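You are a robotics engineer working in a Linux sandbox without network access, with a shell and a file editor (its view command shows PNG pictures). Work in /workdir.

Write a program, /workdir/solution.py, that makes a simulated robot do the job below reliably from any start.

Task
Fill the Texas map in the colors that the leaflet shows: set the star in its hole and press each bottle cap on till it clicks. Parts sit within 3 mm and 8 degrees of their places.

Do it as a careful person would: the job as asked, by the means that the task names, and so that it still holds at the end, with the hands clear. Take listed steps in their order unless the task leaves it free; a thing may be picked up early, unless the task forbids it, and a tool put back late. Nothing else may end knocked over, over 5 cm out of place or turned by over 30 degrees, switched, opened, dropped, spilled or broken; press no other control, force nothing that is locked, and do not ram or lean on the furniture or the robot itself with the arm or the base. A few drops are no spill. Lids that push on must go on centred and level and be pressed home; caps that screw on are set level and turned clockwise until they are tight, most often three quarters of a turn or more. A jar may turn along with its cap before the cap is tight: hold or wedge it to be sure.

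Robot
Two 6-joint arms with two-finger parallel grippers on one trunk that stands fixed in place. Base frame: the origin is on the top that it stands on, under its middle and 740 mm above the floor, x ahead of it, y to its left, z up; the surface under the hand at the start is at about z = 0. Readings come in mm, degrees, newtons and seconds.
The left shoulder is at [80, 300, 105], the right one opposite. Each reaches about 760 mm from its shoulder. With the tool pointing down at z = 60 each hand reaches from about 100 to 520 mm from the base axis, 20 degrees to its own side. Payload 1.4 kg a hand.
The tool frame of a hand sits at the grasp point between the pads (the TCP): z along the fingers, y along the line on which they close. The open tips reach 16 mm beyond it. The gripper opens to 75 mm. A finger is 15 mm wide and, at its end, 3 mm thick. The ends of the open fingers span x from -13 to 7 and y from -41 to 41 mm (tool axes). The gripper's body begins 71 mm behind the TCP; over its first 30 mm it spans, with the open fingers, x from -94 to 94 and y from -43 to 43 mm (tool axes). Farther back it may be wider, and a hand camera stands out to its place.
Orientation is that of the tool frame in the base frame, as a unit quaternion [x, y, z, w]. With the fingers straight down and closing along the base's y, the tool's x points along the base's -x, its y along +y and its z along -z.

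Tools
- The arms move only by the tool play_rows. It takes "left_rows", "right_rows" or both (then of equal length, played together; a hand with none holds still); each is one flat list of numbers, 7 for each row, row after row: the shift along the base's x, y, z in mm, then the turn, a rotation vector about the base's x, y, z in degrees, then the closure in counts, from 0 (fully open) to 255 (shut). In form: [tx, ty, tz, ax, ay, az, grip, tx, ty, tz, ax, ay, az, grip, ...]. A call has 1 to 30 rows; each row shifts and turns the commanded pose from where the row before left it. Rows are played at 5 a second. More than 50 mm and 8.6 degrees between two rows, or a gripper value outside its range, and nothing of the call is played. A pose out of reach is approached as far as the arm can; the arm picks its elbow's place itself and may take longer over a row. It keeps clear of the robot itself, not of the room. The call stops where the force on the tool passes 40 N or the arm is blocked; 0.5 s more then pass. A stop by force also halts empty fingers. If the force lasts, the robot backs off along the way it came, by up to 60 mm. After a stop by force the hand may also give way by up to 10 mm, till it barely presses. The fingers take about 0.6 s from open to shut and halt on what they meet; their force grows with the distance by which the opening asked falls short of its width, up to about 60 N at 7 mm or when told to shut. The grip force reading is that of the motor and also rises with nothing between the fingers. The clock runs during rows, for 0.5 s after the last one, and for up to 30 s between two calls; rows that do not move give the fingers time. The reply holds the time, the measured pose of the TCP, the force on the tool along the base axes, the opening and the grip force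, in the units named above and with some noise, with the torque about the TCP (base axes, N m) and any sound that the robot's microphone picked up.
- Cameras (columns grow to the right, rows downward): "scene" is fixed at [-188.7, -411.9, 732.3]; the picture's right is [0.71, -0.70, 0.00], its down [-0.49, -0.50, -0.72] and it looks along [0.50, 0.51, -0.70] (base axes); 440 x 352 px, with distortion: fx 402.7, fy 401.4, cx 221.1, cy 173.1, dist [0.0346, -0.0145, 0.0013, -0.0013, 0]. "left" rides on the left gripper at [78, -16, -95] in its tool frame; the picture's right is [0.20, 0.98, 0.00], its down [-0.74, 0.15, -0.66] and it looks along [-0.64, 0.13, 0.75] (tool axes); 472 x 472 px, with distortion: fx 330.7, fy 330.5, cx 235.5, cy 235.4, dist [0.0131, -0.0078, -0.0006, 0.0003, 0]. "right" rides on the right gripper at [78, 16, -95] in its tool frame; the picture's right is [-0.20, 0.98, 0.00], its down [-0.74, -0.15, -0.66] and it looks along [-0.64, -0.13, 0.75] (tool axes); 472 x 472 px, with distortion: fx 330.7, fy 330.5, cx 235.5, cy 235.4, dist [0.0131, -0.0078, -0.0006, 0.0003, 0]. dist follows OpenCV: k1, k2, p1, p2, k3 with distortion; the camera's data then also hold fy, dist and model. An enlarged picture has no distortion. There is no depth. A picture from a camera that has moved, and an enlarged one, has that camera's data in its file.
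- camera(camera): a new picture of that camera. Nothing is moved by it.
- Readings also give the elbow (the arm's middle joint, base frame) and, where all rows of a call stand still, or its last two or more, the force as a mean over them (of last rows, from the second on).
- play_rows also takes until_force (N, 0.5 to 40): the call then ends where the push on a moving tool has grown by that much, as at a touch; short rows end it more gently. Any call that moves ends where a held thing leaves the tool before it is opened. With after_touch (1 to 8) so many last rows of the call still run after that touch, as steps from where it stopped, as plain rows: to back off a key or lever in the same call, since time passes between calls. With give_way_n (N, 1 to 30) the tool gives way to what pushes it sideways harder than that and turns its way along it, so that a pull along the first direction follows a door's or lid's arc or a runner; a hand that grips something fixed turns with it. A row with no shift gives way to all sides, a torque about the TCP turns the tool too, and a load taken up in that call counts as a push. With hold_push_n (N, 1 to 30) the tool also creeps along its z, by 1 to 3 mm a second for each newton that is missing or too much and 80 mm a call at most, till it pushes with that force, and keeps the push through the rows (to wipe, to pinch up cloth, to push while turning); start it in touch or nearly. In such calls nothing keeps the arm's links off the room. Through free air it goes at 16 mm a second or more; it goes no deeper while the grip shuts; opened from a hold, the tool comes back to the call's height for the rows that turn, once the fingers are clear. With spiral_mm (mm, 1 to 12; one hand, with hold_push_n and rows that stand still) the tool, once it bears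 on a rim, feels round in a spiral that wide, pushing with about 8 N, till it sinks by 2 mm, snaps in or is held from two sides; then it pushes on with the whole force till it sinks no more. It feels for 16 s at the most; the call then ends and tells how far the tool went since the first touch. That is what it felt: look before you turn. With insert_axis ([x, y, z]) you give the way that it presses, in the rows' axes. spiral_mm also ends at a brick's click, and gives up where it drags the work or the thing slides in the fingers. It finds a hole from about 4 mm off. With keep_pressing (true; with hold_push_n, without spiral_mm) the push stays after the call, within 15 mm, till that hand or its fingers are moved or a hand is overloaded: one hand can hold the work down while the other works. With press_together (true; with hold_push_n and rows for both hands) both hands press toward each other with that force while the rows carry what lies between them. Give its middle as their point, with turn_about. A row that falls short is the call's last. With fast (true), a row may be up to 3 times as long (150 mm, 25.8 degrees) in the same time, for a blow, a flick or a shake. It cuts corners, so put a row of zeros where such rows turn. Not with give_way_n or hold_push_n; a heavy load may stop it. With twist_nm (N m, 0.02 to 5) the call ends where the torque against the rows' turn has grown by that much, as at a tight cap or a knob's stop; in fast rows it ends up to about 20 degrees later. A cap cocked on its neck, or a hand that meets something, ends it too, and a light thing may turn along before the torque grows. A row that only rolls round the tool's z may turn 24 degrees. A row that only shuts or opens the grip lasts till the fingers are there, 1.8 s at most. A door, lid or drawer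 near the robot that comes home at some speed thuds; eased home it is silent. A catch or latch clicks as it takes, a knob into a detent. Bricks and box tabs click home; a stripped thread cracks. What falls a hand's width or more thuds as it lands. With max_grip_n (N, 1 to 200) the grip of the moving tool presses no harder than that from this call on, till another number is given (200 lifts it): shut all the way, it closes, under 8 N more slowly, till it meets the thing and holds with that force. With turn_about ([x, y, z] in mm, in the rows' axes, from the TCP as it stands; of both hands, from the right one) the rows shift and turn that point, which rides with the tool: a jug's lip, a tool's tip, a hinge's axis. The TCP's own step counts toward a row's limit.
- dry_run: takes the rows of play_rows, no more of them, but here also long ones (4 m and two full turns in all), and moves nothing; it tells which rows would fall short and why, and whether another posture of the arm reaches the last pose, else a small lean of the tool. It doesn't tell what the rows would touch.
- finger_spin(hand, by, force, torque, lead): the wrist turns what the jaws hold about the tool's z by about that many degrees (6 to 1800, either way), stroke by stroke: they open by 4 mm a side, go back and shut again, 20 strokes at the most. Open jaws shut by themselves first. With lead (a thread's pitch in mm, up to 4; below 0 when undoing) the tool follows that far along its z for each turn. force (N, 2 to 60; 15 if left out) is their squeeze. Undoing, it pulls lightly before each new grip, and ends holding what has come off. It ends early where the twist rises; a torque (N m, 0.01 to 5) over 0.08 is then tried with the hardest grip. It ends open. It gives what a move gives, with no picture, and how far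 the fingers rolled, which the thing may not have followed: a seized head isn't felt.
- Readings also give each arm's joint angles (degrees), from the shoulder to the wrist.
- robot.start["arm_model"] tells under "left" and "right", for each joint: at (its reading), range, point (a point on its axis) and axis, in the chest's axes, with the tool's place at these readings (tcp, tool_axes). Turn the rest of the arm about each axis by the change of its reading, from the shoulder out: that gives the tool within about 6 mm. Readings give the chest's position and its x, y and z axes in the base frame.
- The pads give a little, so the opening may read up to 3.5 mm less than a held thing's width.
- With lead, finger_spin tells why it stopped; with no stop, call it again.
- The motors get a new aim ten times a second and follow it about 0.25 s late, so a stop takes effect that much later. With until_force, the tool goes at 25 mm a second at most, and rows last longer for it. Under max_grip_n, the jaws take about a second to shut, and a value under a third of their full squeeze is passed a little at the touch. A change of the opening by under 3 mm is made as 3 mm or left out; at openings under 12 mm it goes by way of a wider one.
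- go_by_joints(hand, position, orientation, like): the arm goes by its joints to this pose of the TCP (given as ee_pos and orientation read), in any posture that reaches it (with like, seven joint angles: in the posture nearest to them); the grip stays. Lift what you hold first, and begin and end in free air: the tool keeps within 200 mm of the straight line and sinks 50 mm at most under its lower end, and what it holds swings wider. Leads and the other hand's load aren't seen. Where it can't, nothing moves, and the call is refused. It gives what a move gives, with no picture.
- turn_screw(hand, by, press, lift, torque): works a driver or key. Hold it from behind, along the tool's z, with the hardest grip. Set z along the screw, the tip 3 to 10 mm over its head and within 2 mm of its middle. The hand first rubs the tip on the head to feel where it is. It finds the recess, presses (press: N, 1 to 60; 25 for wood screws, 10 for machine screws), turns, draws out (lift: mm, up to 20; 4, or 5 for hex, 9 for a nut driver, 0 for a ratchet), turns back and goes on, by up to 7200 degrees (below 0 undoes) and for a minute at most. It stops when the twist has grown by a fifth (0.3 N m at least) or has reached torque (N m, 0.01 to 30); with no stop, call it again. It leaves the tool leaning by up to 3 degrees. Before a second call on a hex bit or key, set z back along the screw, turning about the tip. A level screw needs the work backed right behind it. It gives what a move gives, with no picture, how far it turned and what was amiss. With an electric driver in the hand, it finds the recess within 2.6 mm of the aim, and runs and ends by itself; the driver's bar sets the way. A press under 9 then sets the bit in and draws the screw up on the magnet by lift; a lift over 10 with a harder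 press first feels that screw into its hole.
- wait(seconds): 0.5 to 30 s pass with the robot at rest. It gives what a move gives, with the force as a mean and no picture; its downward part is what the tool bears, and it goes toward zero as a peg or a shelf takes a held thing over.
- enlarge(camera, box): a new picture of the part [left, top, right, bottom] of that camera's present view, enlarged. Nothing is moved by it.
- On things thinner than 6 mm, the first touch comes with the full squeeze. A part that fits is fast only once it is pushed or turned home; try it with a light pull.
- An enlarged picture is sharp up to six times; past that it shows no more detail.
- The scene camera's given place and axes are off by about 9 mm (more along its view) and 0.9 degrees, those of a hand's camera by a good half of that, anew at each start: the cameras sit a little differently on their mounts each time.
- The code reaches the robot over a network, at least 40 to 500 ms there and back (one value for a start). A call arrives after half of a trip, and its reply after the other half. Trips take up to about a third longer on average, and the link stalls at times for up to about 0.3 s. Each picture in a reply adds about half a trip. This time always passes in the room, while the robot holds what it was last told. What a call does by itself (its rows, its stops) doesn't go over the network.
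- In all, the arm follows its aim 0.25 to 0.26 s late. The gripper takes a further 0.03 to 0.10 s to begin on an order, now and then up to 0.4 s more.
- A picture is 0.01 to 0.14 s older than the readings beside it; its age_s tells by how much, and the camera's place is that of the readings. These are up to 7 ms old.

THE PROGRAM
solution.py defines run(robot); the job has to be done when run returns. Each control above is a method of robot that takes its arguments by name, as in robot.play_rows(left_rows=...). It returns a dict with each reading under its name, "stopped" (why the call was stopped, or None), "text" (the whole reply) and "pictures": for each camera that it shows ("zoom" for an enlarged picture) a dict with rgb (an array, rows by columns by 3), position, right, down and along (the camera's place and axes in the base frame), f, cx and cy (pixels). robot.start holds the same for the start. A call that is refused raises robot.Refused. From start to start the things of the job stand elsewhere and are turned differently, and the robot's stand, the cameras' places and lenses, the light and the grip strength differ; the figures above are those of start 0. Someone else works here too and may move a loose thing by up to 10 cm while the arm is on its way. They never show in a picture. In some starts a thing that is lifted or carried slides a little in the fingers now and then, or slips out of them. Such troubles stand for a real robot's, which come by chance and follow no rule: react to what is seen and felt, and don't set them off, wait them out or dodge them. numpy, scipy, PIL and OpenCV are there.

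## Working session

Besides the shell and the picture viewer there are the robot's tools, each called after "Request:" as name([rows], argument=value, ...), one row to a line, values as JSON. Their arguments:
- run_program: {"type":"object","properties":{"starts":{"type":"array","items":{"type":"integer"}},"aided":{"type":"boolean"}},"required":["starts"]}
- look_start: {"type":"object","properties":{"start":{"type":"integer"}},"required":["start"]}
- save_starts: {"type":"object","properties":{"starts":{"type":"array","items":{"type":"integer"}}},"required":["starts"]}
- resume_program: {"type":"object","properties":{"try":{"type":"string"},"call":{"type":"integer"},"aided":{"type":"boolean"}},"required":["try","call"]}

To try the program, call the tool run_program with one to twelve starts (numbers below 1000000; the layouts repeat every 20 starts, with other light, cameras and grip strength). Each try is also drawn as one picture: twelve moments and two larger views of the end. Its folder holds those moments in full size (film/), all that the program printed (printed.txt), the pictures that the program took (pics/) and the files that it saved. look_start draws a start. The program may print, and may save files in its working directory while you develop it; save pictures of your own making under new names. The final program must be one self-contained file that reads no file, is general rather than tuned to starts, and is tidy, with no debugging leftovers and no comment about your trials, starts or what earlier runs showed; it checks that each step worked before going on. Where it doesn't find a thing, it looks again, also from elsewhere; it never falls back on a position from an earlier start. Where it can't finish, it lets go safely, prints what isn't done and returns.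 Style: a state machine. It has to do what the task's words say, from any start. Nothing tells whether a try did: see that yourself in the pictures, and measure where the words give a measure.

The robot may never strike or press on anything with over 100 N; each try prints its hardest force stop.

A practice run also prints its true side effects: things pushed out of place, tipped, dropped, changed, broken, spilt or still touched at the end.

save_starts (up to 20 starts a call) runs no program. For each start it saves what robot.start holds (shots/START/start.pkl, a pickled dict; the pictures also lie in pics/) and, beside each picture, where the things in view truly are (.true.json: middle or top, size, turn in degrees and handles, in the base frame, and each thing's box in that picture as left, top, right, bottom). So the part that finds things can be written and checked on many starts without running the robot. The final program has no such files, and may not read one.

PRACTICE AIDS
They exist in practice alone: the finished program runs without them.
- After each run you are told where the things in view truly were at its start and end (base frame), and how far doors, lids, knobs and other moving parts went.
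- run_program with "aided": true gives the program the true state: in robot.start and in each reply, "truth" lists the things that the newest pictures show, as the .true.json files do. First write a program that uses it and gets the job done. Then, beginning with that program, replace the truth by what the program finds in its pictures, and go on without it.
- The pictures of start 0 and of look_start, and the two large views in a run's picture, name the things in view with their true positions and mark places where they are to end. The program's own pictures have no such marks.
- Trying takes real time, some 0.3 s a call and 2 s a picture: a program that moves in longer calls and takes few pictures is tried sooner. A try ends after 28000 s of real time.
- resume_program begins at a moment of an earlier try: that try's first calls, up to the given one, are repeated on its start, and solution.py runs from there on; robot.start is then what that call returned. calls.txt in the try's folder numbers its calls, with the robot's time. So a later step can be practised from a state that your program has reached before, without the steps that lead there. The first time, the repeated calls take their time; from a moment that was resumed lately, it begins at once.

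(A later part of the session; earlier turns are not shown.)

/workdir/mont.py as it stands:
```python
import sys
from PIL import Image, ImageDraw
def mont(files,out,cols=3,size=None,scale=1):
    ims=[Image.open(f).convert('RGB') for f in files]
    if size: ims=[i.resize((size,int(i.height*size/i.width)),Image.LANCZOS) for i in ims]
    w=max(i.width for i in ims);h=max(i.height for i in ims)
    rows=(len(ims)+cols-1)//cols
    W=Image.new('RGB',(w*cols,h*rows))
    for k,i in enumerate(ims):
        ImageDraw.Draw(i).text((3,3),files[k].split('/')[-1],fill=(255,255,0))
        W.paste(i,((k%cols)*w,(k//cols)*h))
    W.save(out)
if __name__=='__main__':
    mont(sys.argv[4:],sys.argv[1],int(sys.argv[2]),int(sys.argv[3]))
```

```bash
cd /workdir; ls runs/020_start0 runs/020_start3 2>&1 | head -20; sed -n '1,175p' runs/020_start1/trace.txt | grep -v "wide \(blue\|white\|red\)" | cut -c1-190
```

```text
runs/020_start0:
pics
printed.txt
solution.py
trace.txt

runs/020_start3:
pics
printed.txt
solution.py
trace.txt
find_map #0 t=0 cpu=0 l None [396.8 297.6 119.2] lean -0 roll 1 load 0.1 w 75.0
calibrate #1 t=1 cpu=1 l None [396.8 297.6 119.2] lean -0 roll 1 load 0.1 w 75.0
   [0] map 0.94 421 [-7.2  6.1 -2.2 -0.2  1.7  0.8] foot  load 1.7
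   [1] map 0.94 305 [-0.5 -0.1 -0.6  0.3  0.1 -0.1] foot  load 0.5
   [2] map 0.84 354 [-4.7  7.9  2.   2.2 -0.9 -1.6] foot  load -2.3
   [3] map 0.95 289 [-1.7  0.2  0.   0.2  0.1  0.1] foot  load 0.5
take_stock #13 t=26 cpu=2 r None [ 261.  -439.8  100.4] lean 5 roll -1 load 2.3 w 75.0
       truth cap map leaflet [ 626. -127.  133.] tilt 0
   [4] wide star 30 NONE [ 400.8 -268.2   20. ]
   [6] wide star 30 NONE [ 267.5 -358.    20. ]
   [6] wide star 30 0.84 92 [ 402.5 -254.5    7.6] tilt 25.6 hand [-127.4  -13.3   77.9] -25.7 w 75.0
       truth white crown cap [275. 189.  20.] tilt 0
choose #24 t=42 cpu=4 l None [266.  287.6  78.1] lean -0 roll -0 load 0.9 w 75.0
approach #25 t=45 cpu=4 r 0 [ 260.  -442.   100.2] lean 5 roll 1 load -1.6 w 75.0
   [8] zoom star 1 0.81 86 [ 402.3 -254.5    7.8] tilt 25.3 hand [ 4.6 -1.7 47.1] -24.9 w 54.9
close_in #28 t=49 cpu=4 r 0 [ 407.4 -250.8   54.7] lean -0 roll -12 load -1.3 w 54.9
   [9] zoom star 1 0.82 84 [ 402.9 -254.     7.4] tilt 25.4 hand [ 5.7 -3.1 15.5] -25.1 w 54.9
   [10] zoom star 1 0.76 78 [ 403.2 -254.4    7. ] tilt 25.4 hand [ 5.3 -3.8 11.7] -25.0 w 54.9
grasp #32 t=53 cpu=4 r 0 [ 408.9 -250.5   18.5] lean -0 roll -12 load 0.6 w 54.9
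carry #33 t=55 cpu=4 r 0 [ 408.4 -250.2   17.9] lean -0 roll -12 load 1.9 w 36.3
       truth lone star [ 413. -250.   61.] tilt 25
     #35 stopped in row 6 (right hand): the held thing left the tool; the commanded pose is now the measured one
       truth lone star [ 420. -226.   16.] tilt 160
>> setback in carry: stopped in row 6 (right hand): the held thing left the tool; the commanded pose is now the measured one
recover #35 t=60 cpu=4 r 0 [ 376.2 -138.    63.5] lean 14 roll 3 load 0.0 w 10.2
take_stock #36 t=61 cpu=4 r 0 [ 375.7 -137.4   63.8] lean 14 roll 3 load -0.4 w 22.0
   [11] wide star 30 0.89 89 [ 412.7 -228.9    7.2] tilt 19.7 hand [ 64.1 -81.   75.7] -5.7 w 73.8
choose #39 t=64 cpu=4 r 0 [ 370.6 -134.5   82.9] lean 0 roll 34 load -0.7 w 73.8
approach #39 t=64 cpu=4 r 0 [ 370.6 -134.5   82.9] lean 0 roll 34 load -0.7 w 73.8
   [12] zoom star 1 0.85 91 [ 412.1 -229.7    5.4] tilt 20.2 hand [ 5.2 -8.  49.4] -20.2 w 55.8
close_in #42 t=70 cpu=5 r 0 [ 416.3 -225.8   55.3] lean 1 roll -8 load 0.2 w 55.8
   [13] zoom star 1 0.85 89 [ 412.3 -230.1    4.7] tilt 20.2 hand [ 3.5 -3.4 15.1] -20.0 w 55.8
   [14] zoom star 1 0.86 89 [ 412.3 -229.6    4.5] tilt 20.2 hand [ 4.1 -3.3 12. ] -19.9 w 55.8
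grasp #46 t=74 cpu=5 r 0 [ 416.2 -227.3   16.8] lean 0 roll -9 load 1.8 w 55.8
carry #47 t=76 cpu=5 r 0 [ 416.8 -227.1   16.8] lean 1 roll -9 load 4.1 w 36.0
       truth lone star [ 421. -225.   63.] tilt 160
       truth lone star [333. -68.  59.] tilt 179
align #49 t=81 cpu=5 r 0 [329.  -66.6  62.8] lean 20 roll 12 load 0.9 w 36.0
   [15] map 0.91 269 [ 0.3  0.9  0.1  0.2  0.  -0.2] foot [ 1.6 -2.5 49.9] load 0.9
   [16] zoom star 1 0.84 66 [331.6 -68.9  49.3] tilt 0.7 hand [ 4.3 -3.3 12.8] -20.3 w 36.0
       misfit [  2.2   1.  -30.1   0.3  -0.7   0.8]
   [17] map 0.91 249 [ 0.2  0.2 -0.1 -0.1 -0.1 -0.1] foot [-0.3  1.3 29.2] load -0.5
   [18] zoom star 1 0.85 68 [335.6 -67.   28.5] tilt 1.5 hand [ 3.5 -3.4 13.7] -19.1 w 36.0
       misfit [-1.9 -1.  -9.4 -1.4  0.6 -0.3]
   [19] map 0.93 250 [-1.3  1.4 -0.2 -0.  -0.   0.1] foot [ 0.9  0.9 28.3] load -0.9
   [20] zoom star 1 0.85 68 [333.1 -68.4  28.5] tilt 0.5 hand [ 4.  -3.3 13.1] -19.4 w 36.0
       misfit [-0.5  1.4 -9.5  0.2 -0.5  0.3]
   [21] map 0.92 244 [-0.2  0.5  0.2  0.  -0.1 -0. ] foot [-0.4 -0.5 28.1] load -3.4
   [22] zoom star 1 0.88 70 [333.1 -66.8  27.9] tilt 0.5 hand [ 3.5 -3.4 13.7] -18.9 w 36.0
       misfit [ 0.2 -0.9 -8.5 -0.3  0.3 -0.2]
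   [23] map 0.92 246 [ 0.  -0.2  0.1  0.  -0.  -0.1] foot [ 0.5 -1.4 28. ] load -0.9
   [24] zoom star 1 0.85 68 [331.6 -69.2  28.4] tilt 0.5 hand [ 4.  -3.4 13.2] -19.4 w 36.0
       misfit [ 1.8  1.  -9.1  0.5 -0.2 -0.1]
   [25] map 0.92 247 [ 0.   0.1  0.2  0.1  0.  -0.2] foot [ 0.1 -0.4 28.7] load -1.7
   [26] zoom star 1 0.88 70 [333.1 -67.9  28.7] tilt 0.3 hand [ 3.8 -3.3 13.4] -19.2 w 36.0
       misfit [ 0.2 -0.2 -9.3 -0.2 -0.1 -0.1]
enter #75 t=103 cpu=5 r 0 [329.9 -66.6  42.6] lean 19 roll 13 load -1.7 w 36.0
   [27] map 0.92 239 [-0.2  0.1 -0.2  0.   0.1 -0. ] foot [-0.9  0.7 24.4] load 0.9
   [28] zoom star 1 0.80 64 [333.9 -67.2  24.3] tilt 0.3 hand [ 3.9 -3.3 13.3] -19.1 w 36.0
       misfit [-0.6 -0.8 -5.2 -0.3  0.1 -0.2]
set_star #78 t=106 cpu=5 r 0 [330.7 -65.8  38.1] lean 19 roll 13 load 0.9 w 36.0
   [29] map 0.92 239 [-0.1  0.1 -0.1  0.   0.1 -0. ] foot [-0.8  0.6 24.4] load 0.9
   [30] zoom star 1 0.88 70 [333.7 -67.4  24.4] tilt 0.1 hand [ 4.1 -3.3 13.1] -19.5 w 36.0
       misfit [-0.4 -0.6 -5.3  0.1 -0.   0.1]
   [31] map 0.92 223 [ 0.3 -0.3 -0.3  0.   0.1 -0.2] foot [-0.8  1.  18.7] load 1.2
   [32] zoom star 1 NONE [334.7 -67.5  28.4]
   [32] zoom star 31 NONE [334.7 -67.5  28.4]
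>> setback in set_star: no star is seen in the fingers
recover #83 t=109 cpu=6 r 0 [331.7 -66.   32.2] lean 19 roll 13 load 1.2 w 36.0
       truth lone star [317. -57. 110.] tilt 170
   [33] map 0.96 312 [-0.1  0.4  0.2  0.  -0.2  0.3] foot [ -8.7 -18.3  99.8] load -1.8
carry #86 t=114 cpu=6 r 0 [314.  -55.7 113.5] lean 10 roll -2 load -1.8 w 36.0
align #87 t=116 cpu=6 r 0 [330.  -68.3  63.3] lean 19 roll 13 load -1.6 w 36.0
   [34] map 0.91 268 [ 1.1 -0.4 -0.1  0.  -0.  -0.1] foot [ 1.3 -1.5 49.7] load -1.6
   [35] zoom star 1 0.82 66 [332.8 -70.2  49.8] tilt 1.3 hand [ 4.2 -3.2 12.9] -20.1 w 36.0
       misfit [  1.7   1.5 -30.7   1.1  -0.7   0.1]
   [36] map 0.91 248 [ 0.5 -0.3 -0.2  0.1 -0.1 -0.2] foot [-0.2  0.7 28.5] load -0.7
   [37] zoom star 1 0.87 71 [335.2 -68.   27.9] tilt 1.3 hand [ 3.7 -3.4 13.5] -19.0 w 36.0
       misfit [-1.2 -0.7 -8.9 -0.9  0.7 -0.1]
   [38] map 0.93 250 [-0.5  0.4 -0.1 -0.   0.1  0. ] foot [ 0.5  0.4 28.2] load -1.4
   [39] zoom star 1 0.88 70 [333.6 -68.6  28.2] tilt 0.4 hand [ 3.8 -3.3 13.4] -19.1 w 36.0
       misfit [-0.4  0.6 -9.1  0.  -0.4  0.2]
enter #98 t=124 cpu=6 r 0 [330.5 -67.2  42.1] lean 19 roll 13 load -1.4 w 36.0
   [40] map 0.92 241 [ 0.1 -0.5 -0.6 -0.1  0.  -0.1] foot [ 1.  -0.1 25.4] load 5.7
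   [41] zoom star 1 0.78 62 [333.  -70.4  25.4] tilt 0.7 hand [ 4.5 -3.3 12.6] -19.4 w 36.0
       misfit [ 0.7  1.8 -6.8  0.4 -0.5  0.2]
   [42] map 0.93 241 [-0.8  0.7 -0.6 -0.1  0.   0.1] foot [ 1.   0.3 26. ] load 4.7
   [43] zoom star 1 0.81 65 [333.9 -67.6  24.8] tilt 0.5 hand [ 3.7 -3.3 13.5] -18.9 w 36.0
       misfit [-0.9  0.1 -6.1 -0.2 -0.4  0.3]
   [44] map 0.92 238 [-0.7  0.3 -0.7 -0.1  0.   0.1] foot [ 0.   1.1 25.2] load 6.8
   [45] zoom star 1 0.86 69 [333.8 -68.   24.9] tilt 0.3 hand [ 4.  -3.2 13.2] -19.0 w 36.0
       misfit [-0.9  0.3 -6.3 -0.1 -0.3  0.3]
   [46] map 0.91 238 [-1.1  0.8 -0.6 -0.1  0.1  0.2] foot [ 0.1  1.1 25.4] load 7.4
   [47] zoom star 1 0.85 69 [333.8 -66.9  24.7] tilt 0.3 hand [ 3.7 -3.2 13.5] -18.7 w 36.0
       misfit [-1.3 -0.2 -6.  -0.4  0.1  0.3]
   [48] map 0.91 239 [-1.   0.8 -0.2  0.   0.1  0.2] foot [-0.3  1.4 25.1] load 5.9
   [49] zoom star 1 0.84 68 [333.9 -66.7  24.9] tilt 0.8 hand [ 3.7 -3.3 13.5] -18.5 w 36.0
       misfit [-1.4 -0.3 -5.9 -0.6  0.6  0.1]
   [50] map 0.91 242 [-1.   0.9 -0.3  0.1  0.1  0.2] foot [-0.3  1.4 25.1] load 6.8
   [51] zoom star 1 0.81 66 [333.9 -66.4  24.7] tilt 1.1 hand [ 3.6 -3.3 13.6] -18.5 w 36.0
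       misfit [-1.5 -0.4 -5.8 -0.7  0.9 -0.1]
   [52] map 0.92 242 [-1.   0.4 -0.3  0.1  0.1  0.1] foot [-0.6  1.4 25.1] load 6.4
   [53] zoom star 1 0.85 68 [333.5 -66.7  24.9] tilt 1.5 hand [ 3.7 -3.2 13.5] -18.5 w 36.0
       misfit [-1.3 -0.5 -6.  -0.8  1.2 -0.1]
   [54] map 0.91 241 [-0.9  0.4 -0.2  0.   0.1  0. ] foot [-0.6  1.1 25.3] load 2.1
   [55] zoom star 1 0.84 68 [333.2 -66.4  25.1] tilt 1.6 hand [ 3.7 -3.2 13.5] -18.6 w 36.0
       misfit [-1.1 -0.6 -6.1 -0.8  1.5 -0.3]
>> setback in enter: the star does not enter its seat
recover #123 t=144 cpu=7 r 0 [329.8 -65.3  38.6] lean 20 roll 13 load 5.9 w 36.0
set_down #124 t=145 cpu=7 r 0 [324.5 -68.6  60.6] lean 19 roll 13 load -2.4 w 36.0
       truth lone star [179.  48.  59.] tilt 178
       truth lone star [181.  44.  11.] tilt 178
     #129 stopped in row 3 (right hand): the force on the tool changed by as much as was asked; the commanded pose now lies on the row's line, as far along as the tool got
       truth lone star [183.  46.  10.] tilt 180
   [56] wide star 30 0.94 102 [181.7  49.7   4.2] tilt 0.8 hand [-9.2  1.9 74.7] 0.6 w 75.0
   [56] wide star 30 NONE [285.8 -22.   20. ]
choose #134 t=166 cpu=8 l 0 [176.   57.5  78.9] lean 0 roll 0 load -1.2 w 75.0
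approach #135 t=171 cpu=8 r 0 [ 261.5 -439.8  101.3] lean 5 roll 0 load -1.4 w 48.0
   [57] zoom star 1 0.85 95 [181.1  48.    4.8] tilt 1.0 hand [ 5.1 -4.2 51.2] -4.0 w 54.9
close_in #138 t=178 cpu=8 r 0 [176.8  50.2  56.2] lean 5 roll 1 load 0.3 w 54.9
   [58] zoom star 1 0.88 95 [180.8  48.4   4. ] tilt 0.7 hand [ 1.3 -2.6 15.5] -5.0 w 54.9
   [59] zoom star 1 0.86 93 [179.8  48.6   4. ] tilt 0.5 hand [ 2.1 -2.6 12.9] -5.1 w 54.9
grasp #144 t=184 cpu=8 r 0 [177.6  50.1  17. ] lean 6 roll 1 load -0.4 w 54.9
carry #145 t=187 cpu=8 r 0 [177.6  49.7  17.7] lean 5 roll 0 load 0.2 w 36.0
       truth lone star [184.  46.  56.] tilt 179
align #147 t=191 cpu=8 r 0 [329.9 -67.1  64.2] lean 5 roll 13 load -0.7 w 36.0
   [60] map 0.96 268 [ 0.3 -0.4  0.4  0.   0.   0.1] foot [ 1.2 -1.6 50.1] load -0.7
   [61] zoom star 1 0.94 78 [333.6 -67.8  50.7] tilt 2.2 hand [ 0.3 -3.3 13.5] -2.9 w 36.0
       misfit [ -0.    0.6 -31.2  -1.2   1.8  -3.1]
   [62] map 0.98 247 [ 0.6 -1.2 -0.3 -0.   0.1 -0. ] foot [-1.7 -0.1 29.1] load -0.2
   [63] zoom star 1 0.84 70 [333.3 -66.7  29.2] tilt 0.3 hand [ 0.6 -3.2 13.2] -3.1 w 36.0
       misfit [  0.3  -1.5 -10.2   0.1  -0.2   0. ]
   [64] map 0.98 246 [ 0.3 -0.9  0.1  0.1 -0.   0. ] foot [ 0.2  0.2 28.6] load -1.9
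   [65] zoom star 1 0.81 67 [333.7 -68.3  28.6] tilt 0.2 hand [ 0.6 -3.3 13.2] -3.4 w 36.0
       misfit [-0.3  0.2 -9.4  0.2 -0.1 -0.1]
enter #159 t=201 cpu=9 r 0 [331.1 -66.3  41.9] lean 3 roll 9 load -1.9 w 36.0
   [66] map 0.98 241 [-0.2 -0.4 -0.8 -0.1  0.1  0.1] foot [-0.8  1.4 26.4] load 7.9
   [67] zoom star 1 NONE [334.1 -67.4  35.7]
   [67] zoom star 31 0.77 65 [334.5 -67.1  25.4] tilt 0.6 hand [ 0.2 -3.4 13.6] -2.9 w 36.0
       misfit [-1.7 -1.1 -6.9 -0.4  0.6 -0.1]
   [68] map 0.98 241 [-0.1 -0.5 -0.8 -0.2  0.1  0.1] foot [-1.   1.7 25.9] load 7.6
   [69] zoom star 1 0.73 61 [333.9 -67.9  25.7] tilt 0.6 hand [ 0.6 -3.3 13.2] -3.3 w 36.0
   [69] zoom star 31 0.82 68 [334.2 -67.8  25.4] tilt 0.7 hand [ 0.3 -3.5 13.5] -3.4 w 36.0
       misfit [-1.7 -0.8 -6.8 -0.2  0.8 -0.1]
   [70] map 0.99 243 [-0.5  0.  -0.3 -0.1  0.   0.1] foot [-0.8  1.6 26. ] load 7.9
   [71] zoom star 1 0.80 66 [333.  -67.8  26.1] tilt 0.9 hand [ 0.8 -3.2 13. ] -3.4 w 36.0
       misfit [-1.1 -0.6 -7.2 -0.8  0.7  0.1]
   [72] map 0.99 244 [-0.8  0.  -0.5 -0.   0.1  0.1] foot [-0.4  1.  26.2] load 7.2
   [73] zoom star 1 0.77 64 [332.7 -68.   25.7] tilt 1.1 hand [ 0.6 -3.4 13.2] -3.4 w 36.0
       misfit [-1.2 -0.4 -6.9 -0.6  1.   0. ]
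   [74] map 0.99 244 [-0.9  0.2 -0.4 -0.2  0.1  0.1] foot [-0.4  1.1 26. ] load 7.8
   [75] zoom star 1 0.77 64 [332.4 -67.9  25.6] tilt 1.3 hand [ 0.6 -3.4 13.3] -3.4 w 36.0
       misfit [-1.2 -0.5 -6.7 -0.8  1.3 -0. ]
   [76] map 0.98 244 [-1.   0.4 -0.3 -0.1  0.2  0. ] foot [-0.4  1.1 25.9] load 8.2
   [77] zoom star 1 0.81 67 [331.7 -68.   25.9] tilt 1.4 hand [ 0.9 -3.3 13. ] -3.5 w 36.0
       misfit [-0.9 -0.2 -6.9 -0.8  1.5  0. ]
```

View /workdir/runs/020_start1/film.png

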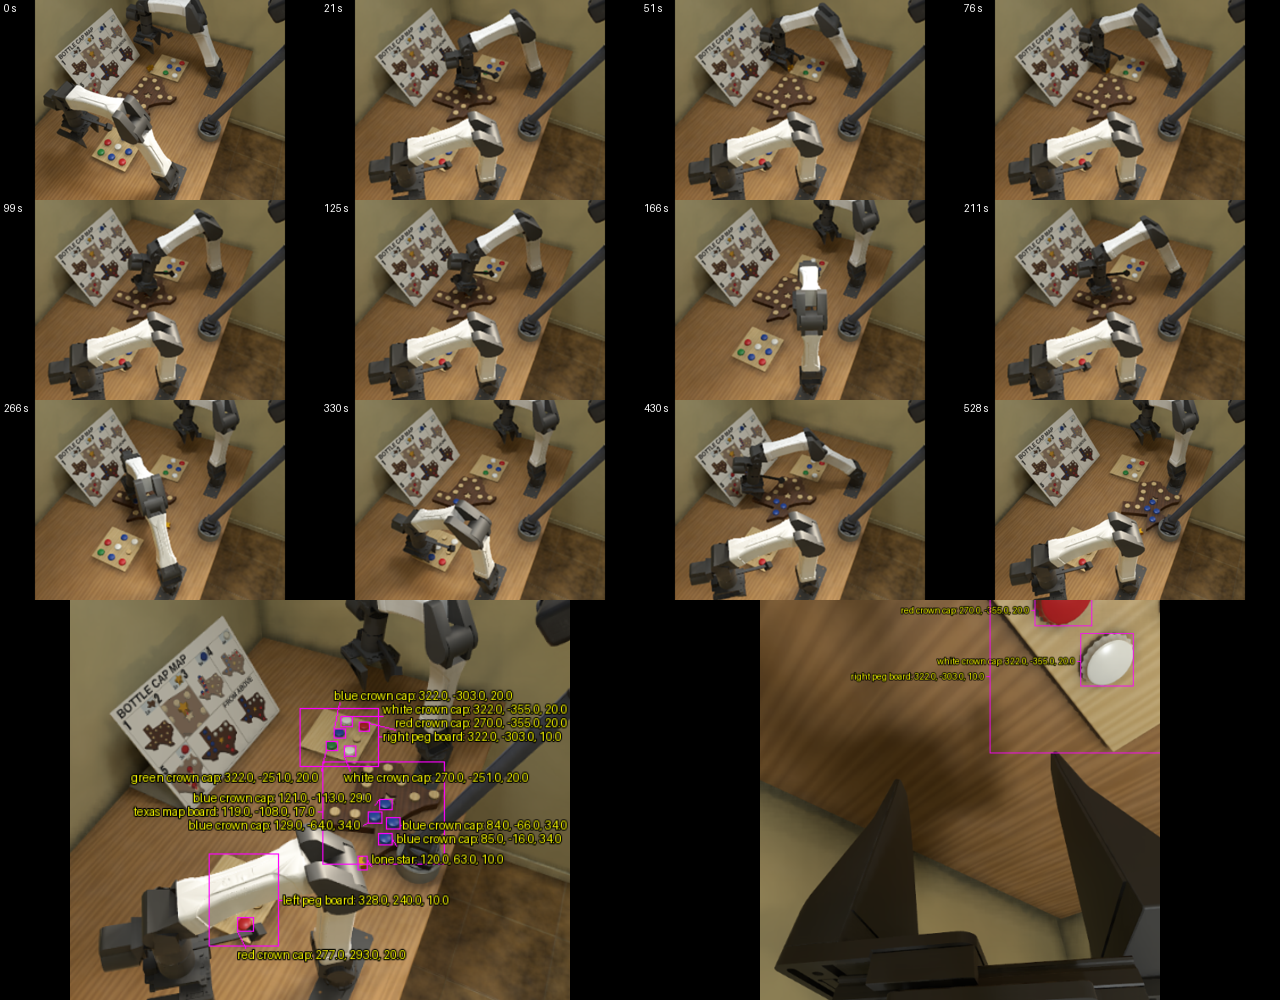

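```bash
cd /workdir; grep -n "set: blue 3" runs/020_start1/trace.txt; awk '/set: blue 3/{f=1} f' runs/020_start1/trace.txt | grep -v "wide \(blue\|white\|red\)" | cut -c1-190 | head -100
```

```text
281:>> set: blue 3 of 13
>> set: blue 3 of 13
choose #290 t=352 cpu=77 l 5 [337.7  50.6  53.5] lean 7 roll -1 load -2.3 w 41.2
approach #291 t=358 cpu=77 r 1 [ 259.3 -443.2  101.8] lean 5 roll -0 load 1.2 w 48.0
   [122] zoom blue 1 1.00 99 [ 262.1 -309.7   16.6] tilt 0.9 hand [12.1 -3.3 36.2] -14.9 w 45.0
close_in #294 t=362 cpu=77 r 1 [ 265.5 -307.2   54.7] lean 14 roll -10 load -0.9 w 45.0
   [123] zoom blue 1 1.00 101 [ 262.1 -310.    15.9] tilt 0.6 hand [1.7 0.3 3. ] -15.0 w 45.0
   [124] zoom blue 1 1.00 101 [ 262.2 -309.5   15.6] tilt 0.7 hand [1.8 0.1 0.5] -15.0 w 45.0
grasp #298 t=367 cpu=77 r 1 [ 263.7 -310.    16.6] lean 15 roll -9 load 2.9 w 45.0
carry #299 t=370 cpu=77 r 1 [ 263.8 -310.4   16.7] lean 15 roll -9 load -1.0 w 29.8
       truth blue crown cap [ 269. -303.   58.] tilt 2
       truth blue crown cap [461.  -6.  59.] tilt 3
align #301 t=376 cpu=77 r 1 [463.5 -14.   57.2] lean 15 roll 5 load -2.2 w 29.8
   [125] map 0.88 78 [ 2.1 -0.3  0.3 -0.1 -0.1  0.1] foot [-0.3  0.4 55.7] load -2.2
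   [126] zoom blue 1 0.97 77 [462.5 -15.   56.4] tilt 2.9 hand [ 1.5 -0.1  0.4] -14.7 w 29.8
       misfit [ -1.   -0.1 -24.2   1.6   2.3   0. ]
   [127] map 0.89 71 [ 1.7 -0.5  0.2  0.1  0.   0.1] foot [-0.3  0.8 37.3] load 0.8
   [128] zoom blue 1 0.97 77 [461.8 -15.4  37.7] tilt 0.1 hand [ 1.7 -0.1  0.2] -14.8 w 29.8
       misfit [-0.7 -0.1 -5.7  0.2  0.1  0. ]
enter #308 t=382 cpu=77 r 1 [462.9 -14.3  38.4] lean 15 roll 5 load 0.8 w 29.8
   [129] map 0.87 71 [ 1.5  0.   0.1 -0.   0.1  0. ] foot [ 0.2  0.2 32.3] load 3.9
   [130] zoom blue 1 1.00 78 [461.  -15.4  32.5] tilt 0.3 hand [ 1.9 -0.1 -0. ] -14.8 w 29.8
       misfit [ 0.   0.3 -0.7  0.2 -0.2  0. ]
press_cap #311 t=385 cpu=77 r 1 [462.3 -14.2  32.9] lean 15 roll 5 load 3.9 w 29.8
     #312 heard: snap
       truth blue crown cap [461.  -6.  34.] tilt 0
check #315 t=394 cpu=77 r 1 [461.4 -14.4  54.8] lean 14 roll 5 load 2.0 w 41.9
   [131] map NONE 0.67 76
   [132] map 0.97 387 [ 1.2  0.2  0.7 -0.  -0.2  0.2] foot  load 0.4
   [133] map NONE 0.65 68
>> setback in check: the map is not where it was
recover #320 t=400 cpu=78 r 1 [451.4 -16.4  82.1] lean 20 roll -0 load -1.1 w 41.9
take_stock #320 t=400 cpu=78 r 1 [451.4 -16.4  82.1] lean 20 roll -0 load -1.1 w 41.9
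choose #329 t=418 cpu=79 r 1 [449.1 -33.9  78.8] lean 20 roll -1 load -1.9 w 73.8
approach #329 t=418 cpu=79 r 1 [449.1 -33.9  78.8] lean 20 roll -1 load -1.9 w 73.8
   [137] zoom blue 1 1.00 99 [459.8 -13.5  33.3] tilt 0.7 hand [ 8.8  1.9 33.3] -15.0 w 45.6
close_in #332 t=423 cpu=80 r 1 [461.1 -14.8  67.7] lean 14 roll 1 load 2.2 w 45.6
   [138] zoom blue 1 1.00 101 [459.5 -13.6  31.8] tilt 0.2 hand [ 0.8 -0.4  1.8] -14.1 w 45.6
   [139] zoom blue 1 1.00 101 [460.1 -15.2  31.2] tilt 0.0 hand [ 2.4 -1.2  0.9] -14.9 w 45.6
grasp #337 t=430 cpu=136 r 1 [461.1 -13.   32.7] lean 15 roll 0 load 0.6 w 45.6
carry #338 t=463 cpu=136 r 1 [461.7 -13.1  33.1] lean 15 roll 0 load -0.1 w 29.8
     #339 stopped in row 4 (right hand): the held thing left the tool; the commanded pose is now the measured one
>> setback in carry: stopped in row 4 (right hand): the held thing left the tool; the commanded pose is now the measured one
recover #339 t=465 cpu=136 r 1 [461.6 -13.9  57.1] lean 15 roll 0 load -3.0 w 0.0
take_stock #340 t=467 cpu=136 r 1 [461.3 -13.6  56.9] lean 15 roll 0 load 1.1 w 12.1
choose #343 t=470 cpu=136 r 1 [438.8 -21.3  78.2] lean 20 roll -1 load 1.8 w 74.1
approach #343 t=470 cpu=136 r 1 [438.8 -21.3  78.2] lean 20 roll -1 load 1.8 w 74.1
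   [141] zoom blue 1 1.00 100 [460.9 -15.2  32.5] tilt 0.7 hand [11.1 -2.3 33.7] -15.4 w 46.2
close_in #346 t=475 cpu=136 r 1 [461.5 -12.2  68. ] lean 15 roll 0 load -3.6 w 46.2
   [142] zoom blue 1 1.00 101 [460.6 -14.3  32.5] tilt 0.1 hand [-0.2  0.1  2.3] -14.2 w 46.2
   [143] zoom blue 1 1.00 101 [461.5 -13.2  33.4] tilt 0.8 hand [-0.   0.2  0.2] -14.5 w 46.2
   [144] zoom blue 1 1.00 101 [460.  -13.2  31.9] tilt 0.4 hand [2.6 0.4 1.2] -14.9 w 46.2
   [145] zoom blue 1 1.00 101 [460.6 -14.   32.4] tilt 0.4 hand [ 1.5 -0.4 -0.1] -14.7 w 46.2
grasp #359 t=492 cpu=136 r 1 [461.5 -12.8  32.6] lean 15 roll 0 load -1.5 w 46.2
carry #360 t=495 cpu=136 r 1 [461.5 -12.5  33.2] lean 15 roll 0 load 0.1 w 29.8
       TRUTH MOVED texas map board [345. -42.  17. -90.] [344. -43.  29. -89.]
       truth blue crown cap [364.  -4.  48.] tilt 4
       truth blue crown cap [335.  54.  49.] tilt 4
       truth blue crown cap [320.   7.  46.] tilt 4
       TRUTH MOVED texas map board [344. -43.  29. -89.] [343. -41.  29. -89.]
align #362 t=498 cpu=136 r 1 [459.  -12.9  53.5] lean 15 roll 5 load -1.9 w 29.8
   [146] map NONE 0.12 11
>> setback in align: the map is not where it was
recover #363 t=498 cpu=137 r 1 [459.  -12.9  53.5] lean 15 roll 5 load -1.9 w 29.8
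set_down #363 t=498 cpu=137 r 1 [459.  -12.9  53.5] lean 15 roll 5 load -1.9 w 29.8
     #364 heard: pop
       TRUTH MOVED texas map board [343. -41.  29. -89.] [ 119. -108.   17.  -73.]
       truth blue crown cap [129. -64.  34.] tilt 0
       truth blue crown cap [ 85. -16.  34.] tilt 0
       truth blue crown cap [ 84. -66.  34.] tilt 0
       truth blue crown cap [ 129. -106.   60.] tilt 2
       RESIDUAL #364 [-6.3 -2.7 -5.  -0.9  1.1 -0.2] [ 73.1 -20.6 131.8  50.9  93.   11.7]
     #365 stopped in row 6 (right hand): the force on the tool passed its limit at 55 N (the readings are from after the stop); the commanded pose is now the measured one
>> setback in set_down: stopped in row 6 (right hand): the force on the tool passed its limit at 55 N (the readings are from after the stop); the commanded pose is now the measured one
recover #365 t=506 cpu=137 r 1 [ 120.5 -108.9   30.4] lean 15 roll -12 load 3.6 w 29.8
set_down #366 t=508 cpu=137 r 1 [ 120.2 -111.5   54.3] lean 15 roll -12 load -2.3 w 29.8
     #368 stopped in row 6 (right hand): the force on the tool passed its limit at 61 N (the readings are from after the stop); the commanded pose is now the measured one
>> setback in set_down: stopped in row 6 (right hand): the force on the tool passed its limit at 61 N (the readings are from after the stop); the commanded pose is now the measured one
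recover #368 t=511 cpu=137 r 1 [ 118.4 -111.1   27. ] lean 14 roll -13 load 1.2 w 29.8
set_down #369 t=514 cpu=137 r 1 [ 118.4 -110.9   54.2] lean 14 roll -13 load -1.3 w 29.8
     #371 stopped in row 6 (right hand): the force on the tool passed its limit at 59 N (the readings are from after the stop); the commanded pose is now the measured one
>> setback in set_down: stopped in row 6 (right hand): the force on the tool passed its limit at 59 N (the readings are from after the stop); the commanded pose is now the measured one
finish #371 t=518 cpu=137 r 1 [ 117.9 -110.2   28.2] lean 15 roll -13 load 3.4 w 29.8
>> not done: {'star': 1, 'blue': 2, 'white': 4, 'red': 3}
```

```bash
cd /workdir; grep -n "TRUTH\|RESID\|surprise" runs/020_start*/trace.txt | cut -c1-170 | grep -v start1/ | head -50; for s in 0 3 5; do tail -n 2 runs/020_start$s/trace.txt | cut -c1-150; cat runs/020_start$s/printed.txt | grep -v "^set:"; done; sed -n '1,30p' runs/020_start4/trace.txt | grep -v "wide \(blue\|white\|red\)" | cut -c1-190
```

```text
runs/020_start4/trace.txt:80:       RESIDUAL #70 [ 4.5  3.6  5.6  0.9 -1.1 -0.1] [44.6 33.4 71.7 68.2 87.5 -6.8]
runs/020_start4/trace.txt:300:       TRUTH MOVED texas map board [364.   2.  17. -88.] [362.   4.  17. -88.]
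runs/020_start4/trace.txt:390:       surprise 12 [350.2   7.1 -86.6]
runs/020_start4/trace.txt:450:       surprise 16 [350.1   8.9 -86.3]
runs/020_start7/trace.txt:313:       surprise 15 [338.8   7.6 -92.3]
runs/020_start7/trace.txt:317:       surprise 14 [339.    7.1 -92.3]
runs/020_start9/trace.txt:6:       surprise 14 [334.6   8.  -91.1]
       misfit [-0.3  0.2 -6.7  0.2 -0.5  0. ]
enter #367 t=378 cpu=78 r 9 [ 358.1 -118.3   37.3] lean 5 roll 1 load 0.1 w 29.1
setback in take_stock: stopped in row 3 (right hand): the arm was blocked; the commanded pose is now the measured one
setback in take_stock: stopped in row 2 (right hand): the arm was blocked (forearm on something outside); the commanded pose is now the measured one
setback in align: no cap is seen in the fingers
setback in align: no cap is seen in the fingers
       truth white crown cap [ 298. -130.   34.] tilt 0
check #314 t=310 cpu=11 r 8 [ 304.9 -125.    53.6] lean 5 roll -4 load -2.6 w 41.8
carry #333 t=377 cpu=78 r 9 [325.9 -26.4 106.7] lean 20 roll -0 load -0.2 w 29.1
align #334 t=380 cpu=78 r 9 [ 366.2 -121.    57.4] lean 6 roll 2 load 1.0 w 29.1
setback in align: no cap is seen in the fingers
setback in align: no cap is seen in the fingers
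find_map #0 t=0 cpu=0 l None [398.9 298.   94.2] lean 0 roll 1 load -0.2 w 74.9
calibrate #1 t=1 cpu=1 l None [398.9 298.   94.2] lean 0 roll 1 load -0.2 w 74.9
   [0] map 0.93 399 [ -4.  -26.5  10.8  -5.5  -1.3  -0.5] foot  load -2.9
   [1] map 0.94 300 [-2.2 -0.6 -0.5 -0.1  0.4 -0.1] foot  load 0.6
   [2] map 0.94 401 [11.   5.7  5.4  3.2 -0.2 -1.7] foot  load -1.1
   [3] map 0.96 303 [-1.8 -0.6 -0.4 -0.2  0.4  0.3] foot  load 1.1
take_stock #13 t=25 cpu=2 r None [ 264.1 -441.9   98.1] lean 5 roll -1 load 0.2 w 74.9
     #15 the right forearm leant on something, up to 20 N stopped in row 5 (right hand): the arm was blocked (forearm on something outside); the commanded pose is now the measured one
>> setback in take_stock: stopped in row 5 (right hand): the arm was blocked (forearm on something outside); the commanded pose is now the measured one
recover #15 t=28 cpu=2 r None [ 287.1 -484.5   90.7] lean -0 roll 1 load 0.5 w 74.9
take_stock #15 t=28 cpu=2 r None [ 287.1 -484.5   90.7] lean -0 roll 1 load 0.5 w 74.9
     #16 the right forearm leant on something, up to 22 N stopped in row 2 (right hand): the arm was blocked; the commanded pose is now the measured one
>> setback in take_stock: stopped in row 2 (right hand): the arm was blocked; the commanded pose is now the measured one
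recover #16 t=29 cpu=2 r None [ 284.9 -481.6   93.9] lean -2 roll 1 load 1.5 w 74.9
take_stock #16 t=29 cpu=2 r None [ 284.9 -481.6   93.9] lean -2 roll 1 load 1.5 w 74.9
   [5] wide star 30 0.90 99 [ 392.6 -259.4   13.2] tilt 1.7 hand [ 4.1  5.8 67.2] -0.6 w 74.9
   [6] wide star 30 NONE [317.4 124.5  20. ]
```

```bash
cd /workdir; python3 mont.py v/a.png 5 330 $(for s in $(seq 0 19); do echo shots/$s/pics/000_scene.png; done); grep -B3 -A3 "leant" runs/020_start0/trace.txt | cut -c1-170; for s in 8 9; do grep -o "cpu=[0-9]*" runs/020_start$s/trace.txt | uniq | tr '\n' ' '; echo; done
```

```text
   [6] wide blue 10 1.00 99 [320.8 332.9  11.9] tilt 1.0 hand [-74.6   0.4  73.2] 0.1 w 75.0
   [6] wide white 10 0.99 94 [265.  229.8  14.5] tilt 1.0 hand [ -8.1 -96.1  71.1] -0.4 w 75.0
   [6] wide red 10 1.00 95 [268.4 333.7  12.5] tilt 0.4 hand [-22.5   6.8  73. ] 0.1 w 75.0
     #29 the right forearm leant on something, up to 15 N stopped in row 3 (right hand): the arm was blocked; the commanded pose is now the measured one
>> setback in take_stock: stopped in row 3 (right hand): the arm was blocked; the commanded pose is now the measured one
recover #29 t=42 cpu=4 r None [ 282.1 -491.5   84.1] lean -1 roll 1 load -1.5 w 75.0
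take_stock #29 t=42 cpu=4 r None [ 282.1 -491.5   84.1] lean -1 roll 1 load -1.5 w 75.0
     #30 the right forearm leant on something, up to 17 N stopped in row 2 (right hand): the arm was blocked (forearm on something outside); the commanded pose is now the
>> setback in take_stock: stopped in row 2 (right hand): the arm was blocked (forearm on something outside); the commanded pose is now the measured one
recover #30 t=43 cpu=4 r None [ 273.9 -490.4   85.5] lean -1 roll 1 load -2.7 w 75.0
take_stock #30 t=43 cpu=4 r None [ 273.9 -490.4   85.5] lean -1 roll 1 load -2.7 w 75.0
cpu=0 cpu=1 cpu=2 cpu=4 cpu=5 cpu=6 cpu=7 cpu=8 cpu=9 cpu=72 cpu=73 cpu=128 cpu=129 cpu=130 cpu=131 cpu=132 
cpu=0 cpu=1 cpu=2 cpu=4 cpu=5 cpu=6 cpu=7 cpu=8 cpu=9 cpu=10 cpu=69 cpu=70 cpu=121 cpu=122 cpu=123 cpu=124 cpu=125 
```

View /workdir/v/a.png

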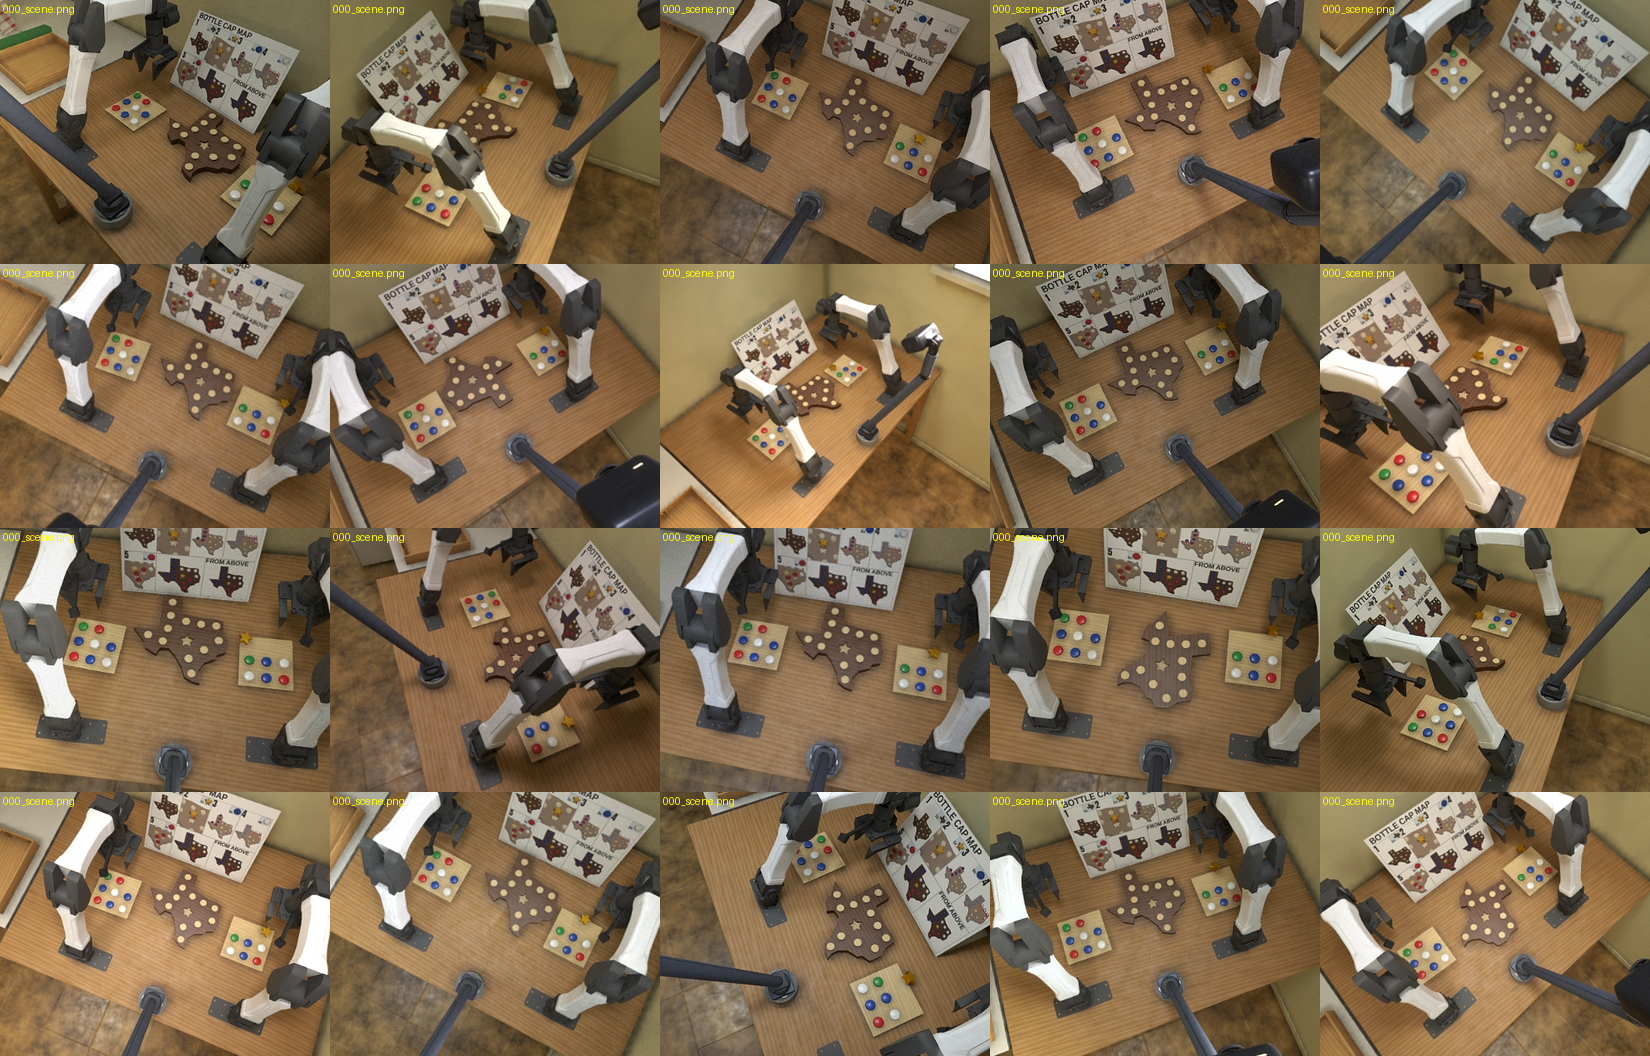

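```bash
cd /workdir && wc -l src/*.py dev2.py && cat build.sh && cat src/a_base.py
```

```text
  129 src/a_base.py
  381 src/b_vision.py
  322 src/c_arm.py
  528 src/d_job.py
  101 dev2.py
 1461 total
#!/bin/sh
cd /workdir; cat src/[a-y]_*.py "$@" > solution.py; python3 -m py_compile solution.py
"""Fills the Texas bottle cap map: the star first, then the blue, white and red caps.

Lengths are in mm and angles in degrees. A pose is a 4 x 4 matrix. The pose of a
hand is that of its pinch: the point midway between the very ends of the fingers.
"""
import itertools
from collections import Counter, namedtuple

import cv2
import numpy as np
from scipy.spatial.transform import Rotation

# ---------------------------------------------------------------- the parts

# The map's own frame: x east, y north, z up from the table.
PEGS = np.array([
    [-35.7, 115.9], [-35.7, 68.0], [-39.4, 22.0], [-50.4, -22.2], [-98.3, -6.5],
    [14.0, 53.2], [61.8, 48.6], [109.6, 48.6], [120.6, -0.2],
    [78.3, -36.0], [34.2, -70.0], [47.0, -116.0]])
LEAFLET = ["blue"] * 5 + ["white"] * 4 + ["red"] * 3
OUTLINE = np.array([
    [-110.2, -23.5], [-103.7, -45.9], [-67.0, -64.2], [-56.9, -42.3], [-30.2, -40.3],
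    [-8.9, -60.7], [15.7, -95.4], [26.9, -126.0], [51.3, -138.2], [74.3, -141.6],
    [66.2, -123.2], [68.1, -100.1], [83.1, -75.3], [115.0, -58.8], [119.5, -45.1],
    [145.3, -34.0], [149.2, 5.2], [134.4, 31.4], [131.7, 69.5], [101.2, 76.1],
    [69.6, 72.3], [38.1, 77.8], [-1.9, 85.6], [-4.4, 141.4], [-68.5, 141.6],
    [-66.9, 18.1], [-149.8, 17.5]])
MAP_TOP = 26.0
PEG_RADIUS, PEG_RIM, PEG_TOP = 12.7, 33.85, 35.0
HOLE = np.array([23.0, -8.3])
HOLE_RADII, HOLE_FLOOR = (23.85, 11.95), 19.2
STAR_RADII, STAR_HEIGHT = (21.45, 10.55), 19.9
CAP_HEIGHT, CAP_TEETH = 6.0, 21
CAP_SKIRT, CAP_CROWN = (15.53, 0.0), (13.66, 5.72)  # radius and height of the two rims
CAP_HOME = 31.8                                     # foot of a cap that is pressed home
CAP_STORED = 17.0                                   # foot of a cap on a peg board

# A part is a thing with the pose of its foot; a seat is a part's place on the map.
# The seats are in the leaflet's order.
Part = namedtuple("Part", "kind pose")
Seat = namedtuple("Seat", "kind place rim")
KINDS = ("star", "blue", "white", "red")
SEATS = [Seat("star", (*HOLE, HOLE_FLOOR), MAP_TOP)]
SEATS += [Seat(colour, (*peg, CAP_HOME), PEG_TOP) for colour, peg in zip(LEAFLET, PEGS)]

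# Weights of red, green and blue that make a thing stand out from the wood.
TINT = {"blue": (-0.7, -0.3, 1.0), "white": (-0.6, 0.0, 1.0), "red": (0.6, -1.0, 0.0),
        "star": (0.3, 0.3, -1.4), "face": (-0.5, 1.0, 0.0), "light": (0.3, 0.6, 0.1),
        "finger": (-0.6, -0.4, 0.0)}

# One finger in the pinch's frame, y measured outward from its pad.
FINGER_EDGE = np.array([
    [5.3, 24.2, -65.5], [5.2, 7.9, -26.8], [5.5, 2.8, 0.0], [5.5, 0.0, 0.0],
    [-5.5, 0.0, 0.0], [-14.5, 0.0, -10.0], [-31.1, 0.7, -30.0]])
FINGER_ROOT = np.array([[5.3, 0, -75], [5.3, 28, -75], [-58, 0, -66], [-58, 20, -66]])
PINCH_IN_TOOL = np.array([1.5, 0.0, 16.0])
DOWN = np.diag([-1.0, 1.0, -1.0])


# ---------------------------------------------------------------- geometry

def rot(vector):
    return cv2.Rodrigues(np.radians(np.asarray(vector, float)))[0]


def rotvec(matrix):
    return Rotation.from_matrix(matrix[:3, :3]).as_rotvec(degrees=True)


def pose(place=(0, 0, 0), turn=(0, 0, 0)):
    """A pose from a place and a rotation vector or matrix."""
    result = np.eye(4)
    result[:3, :3] = turn if np.ndim(turn) == 2 else rot(turn)
    result[:3, 3] = place
    return result


def inv(frame):
    return pose(-frame[:3, :3].T @ frame[:3, 3], frame[:3, :3].T)


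def apply(frame, points):
    return np.asarray(points, float) @ frame[:3, :3].T + frame[:3, 3]


def nudged(frame, step):
    """The pose shifted along, and turned about, the base's axes."""
    turn = rot(step[3:]) if len(step) > 3 else np.eye(3)
    return pose(frame[:3, 3] + step[:3], turn @ frame[:3, :3])


def gap(target, frame):
    """The step that nudges a frame onto the target."""
    return np.r_[target[:3, 3] - frame[:3, 3], rotvec(target[:3, :3] @ frame[:3, :3].T)]


def norm(vector):
    return np.linalg.norm(vector, axis=-1)


def unit(vector):
    return vector / (norm(vector)[..., None] + 1e-9)


def yaw_of(frame):
    return np.degrees(np.arctan2(frame[1, 0] - frame[0, 1], frame[0, 0] + frame[1, 1]))


def tilt_of(frame):
    return np.degrees(np.arccos(np.clip(frame[2, 2], -1, 1)))


def wrap(angle, period=360.0):
    return (angle + period / 2) % period - period / 2


def at_height(points, z):
    return np.c_[points, np.full(len(points), z)]


def ring(count):
    angles = np.linspace(0, 2 * np.pi, count, endpoint=False)
    return np.c_[np.cos(angles), np.sin(angles), np.zeros(count)]


def star_corners(radii):
    return np.roll(ring(20), -5, axis=0)[::2, :2] * np.tile(radii, 5)[:, None]
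```

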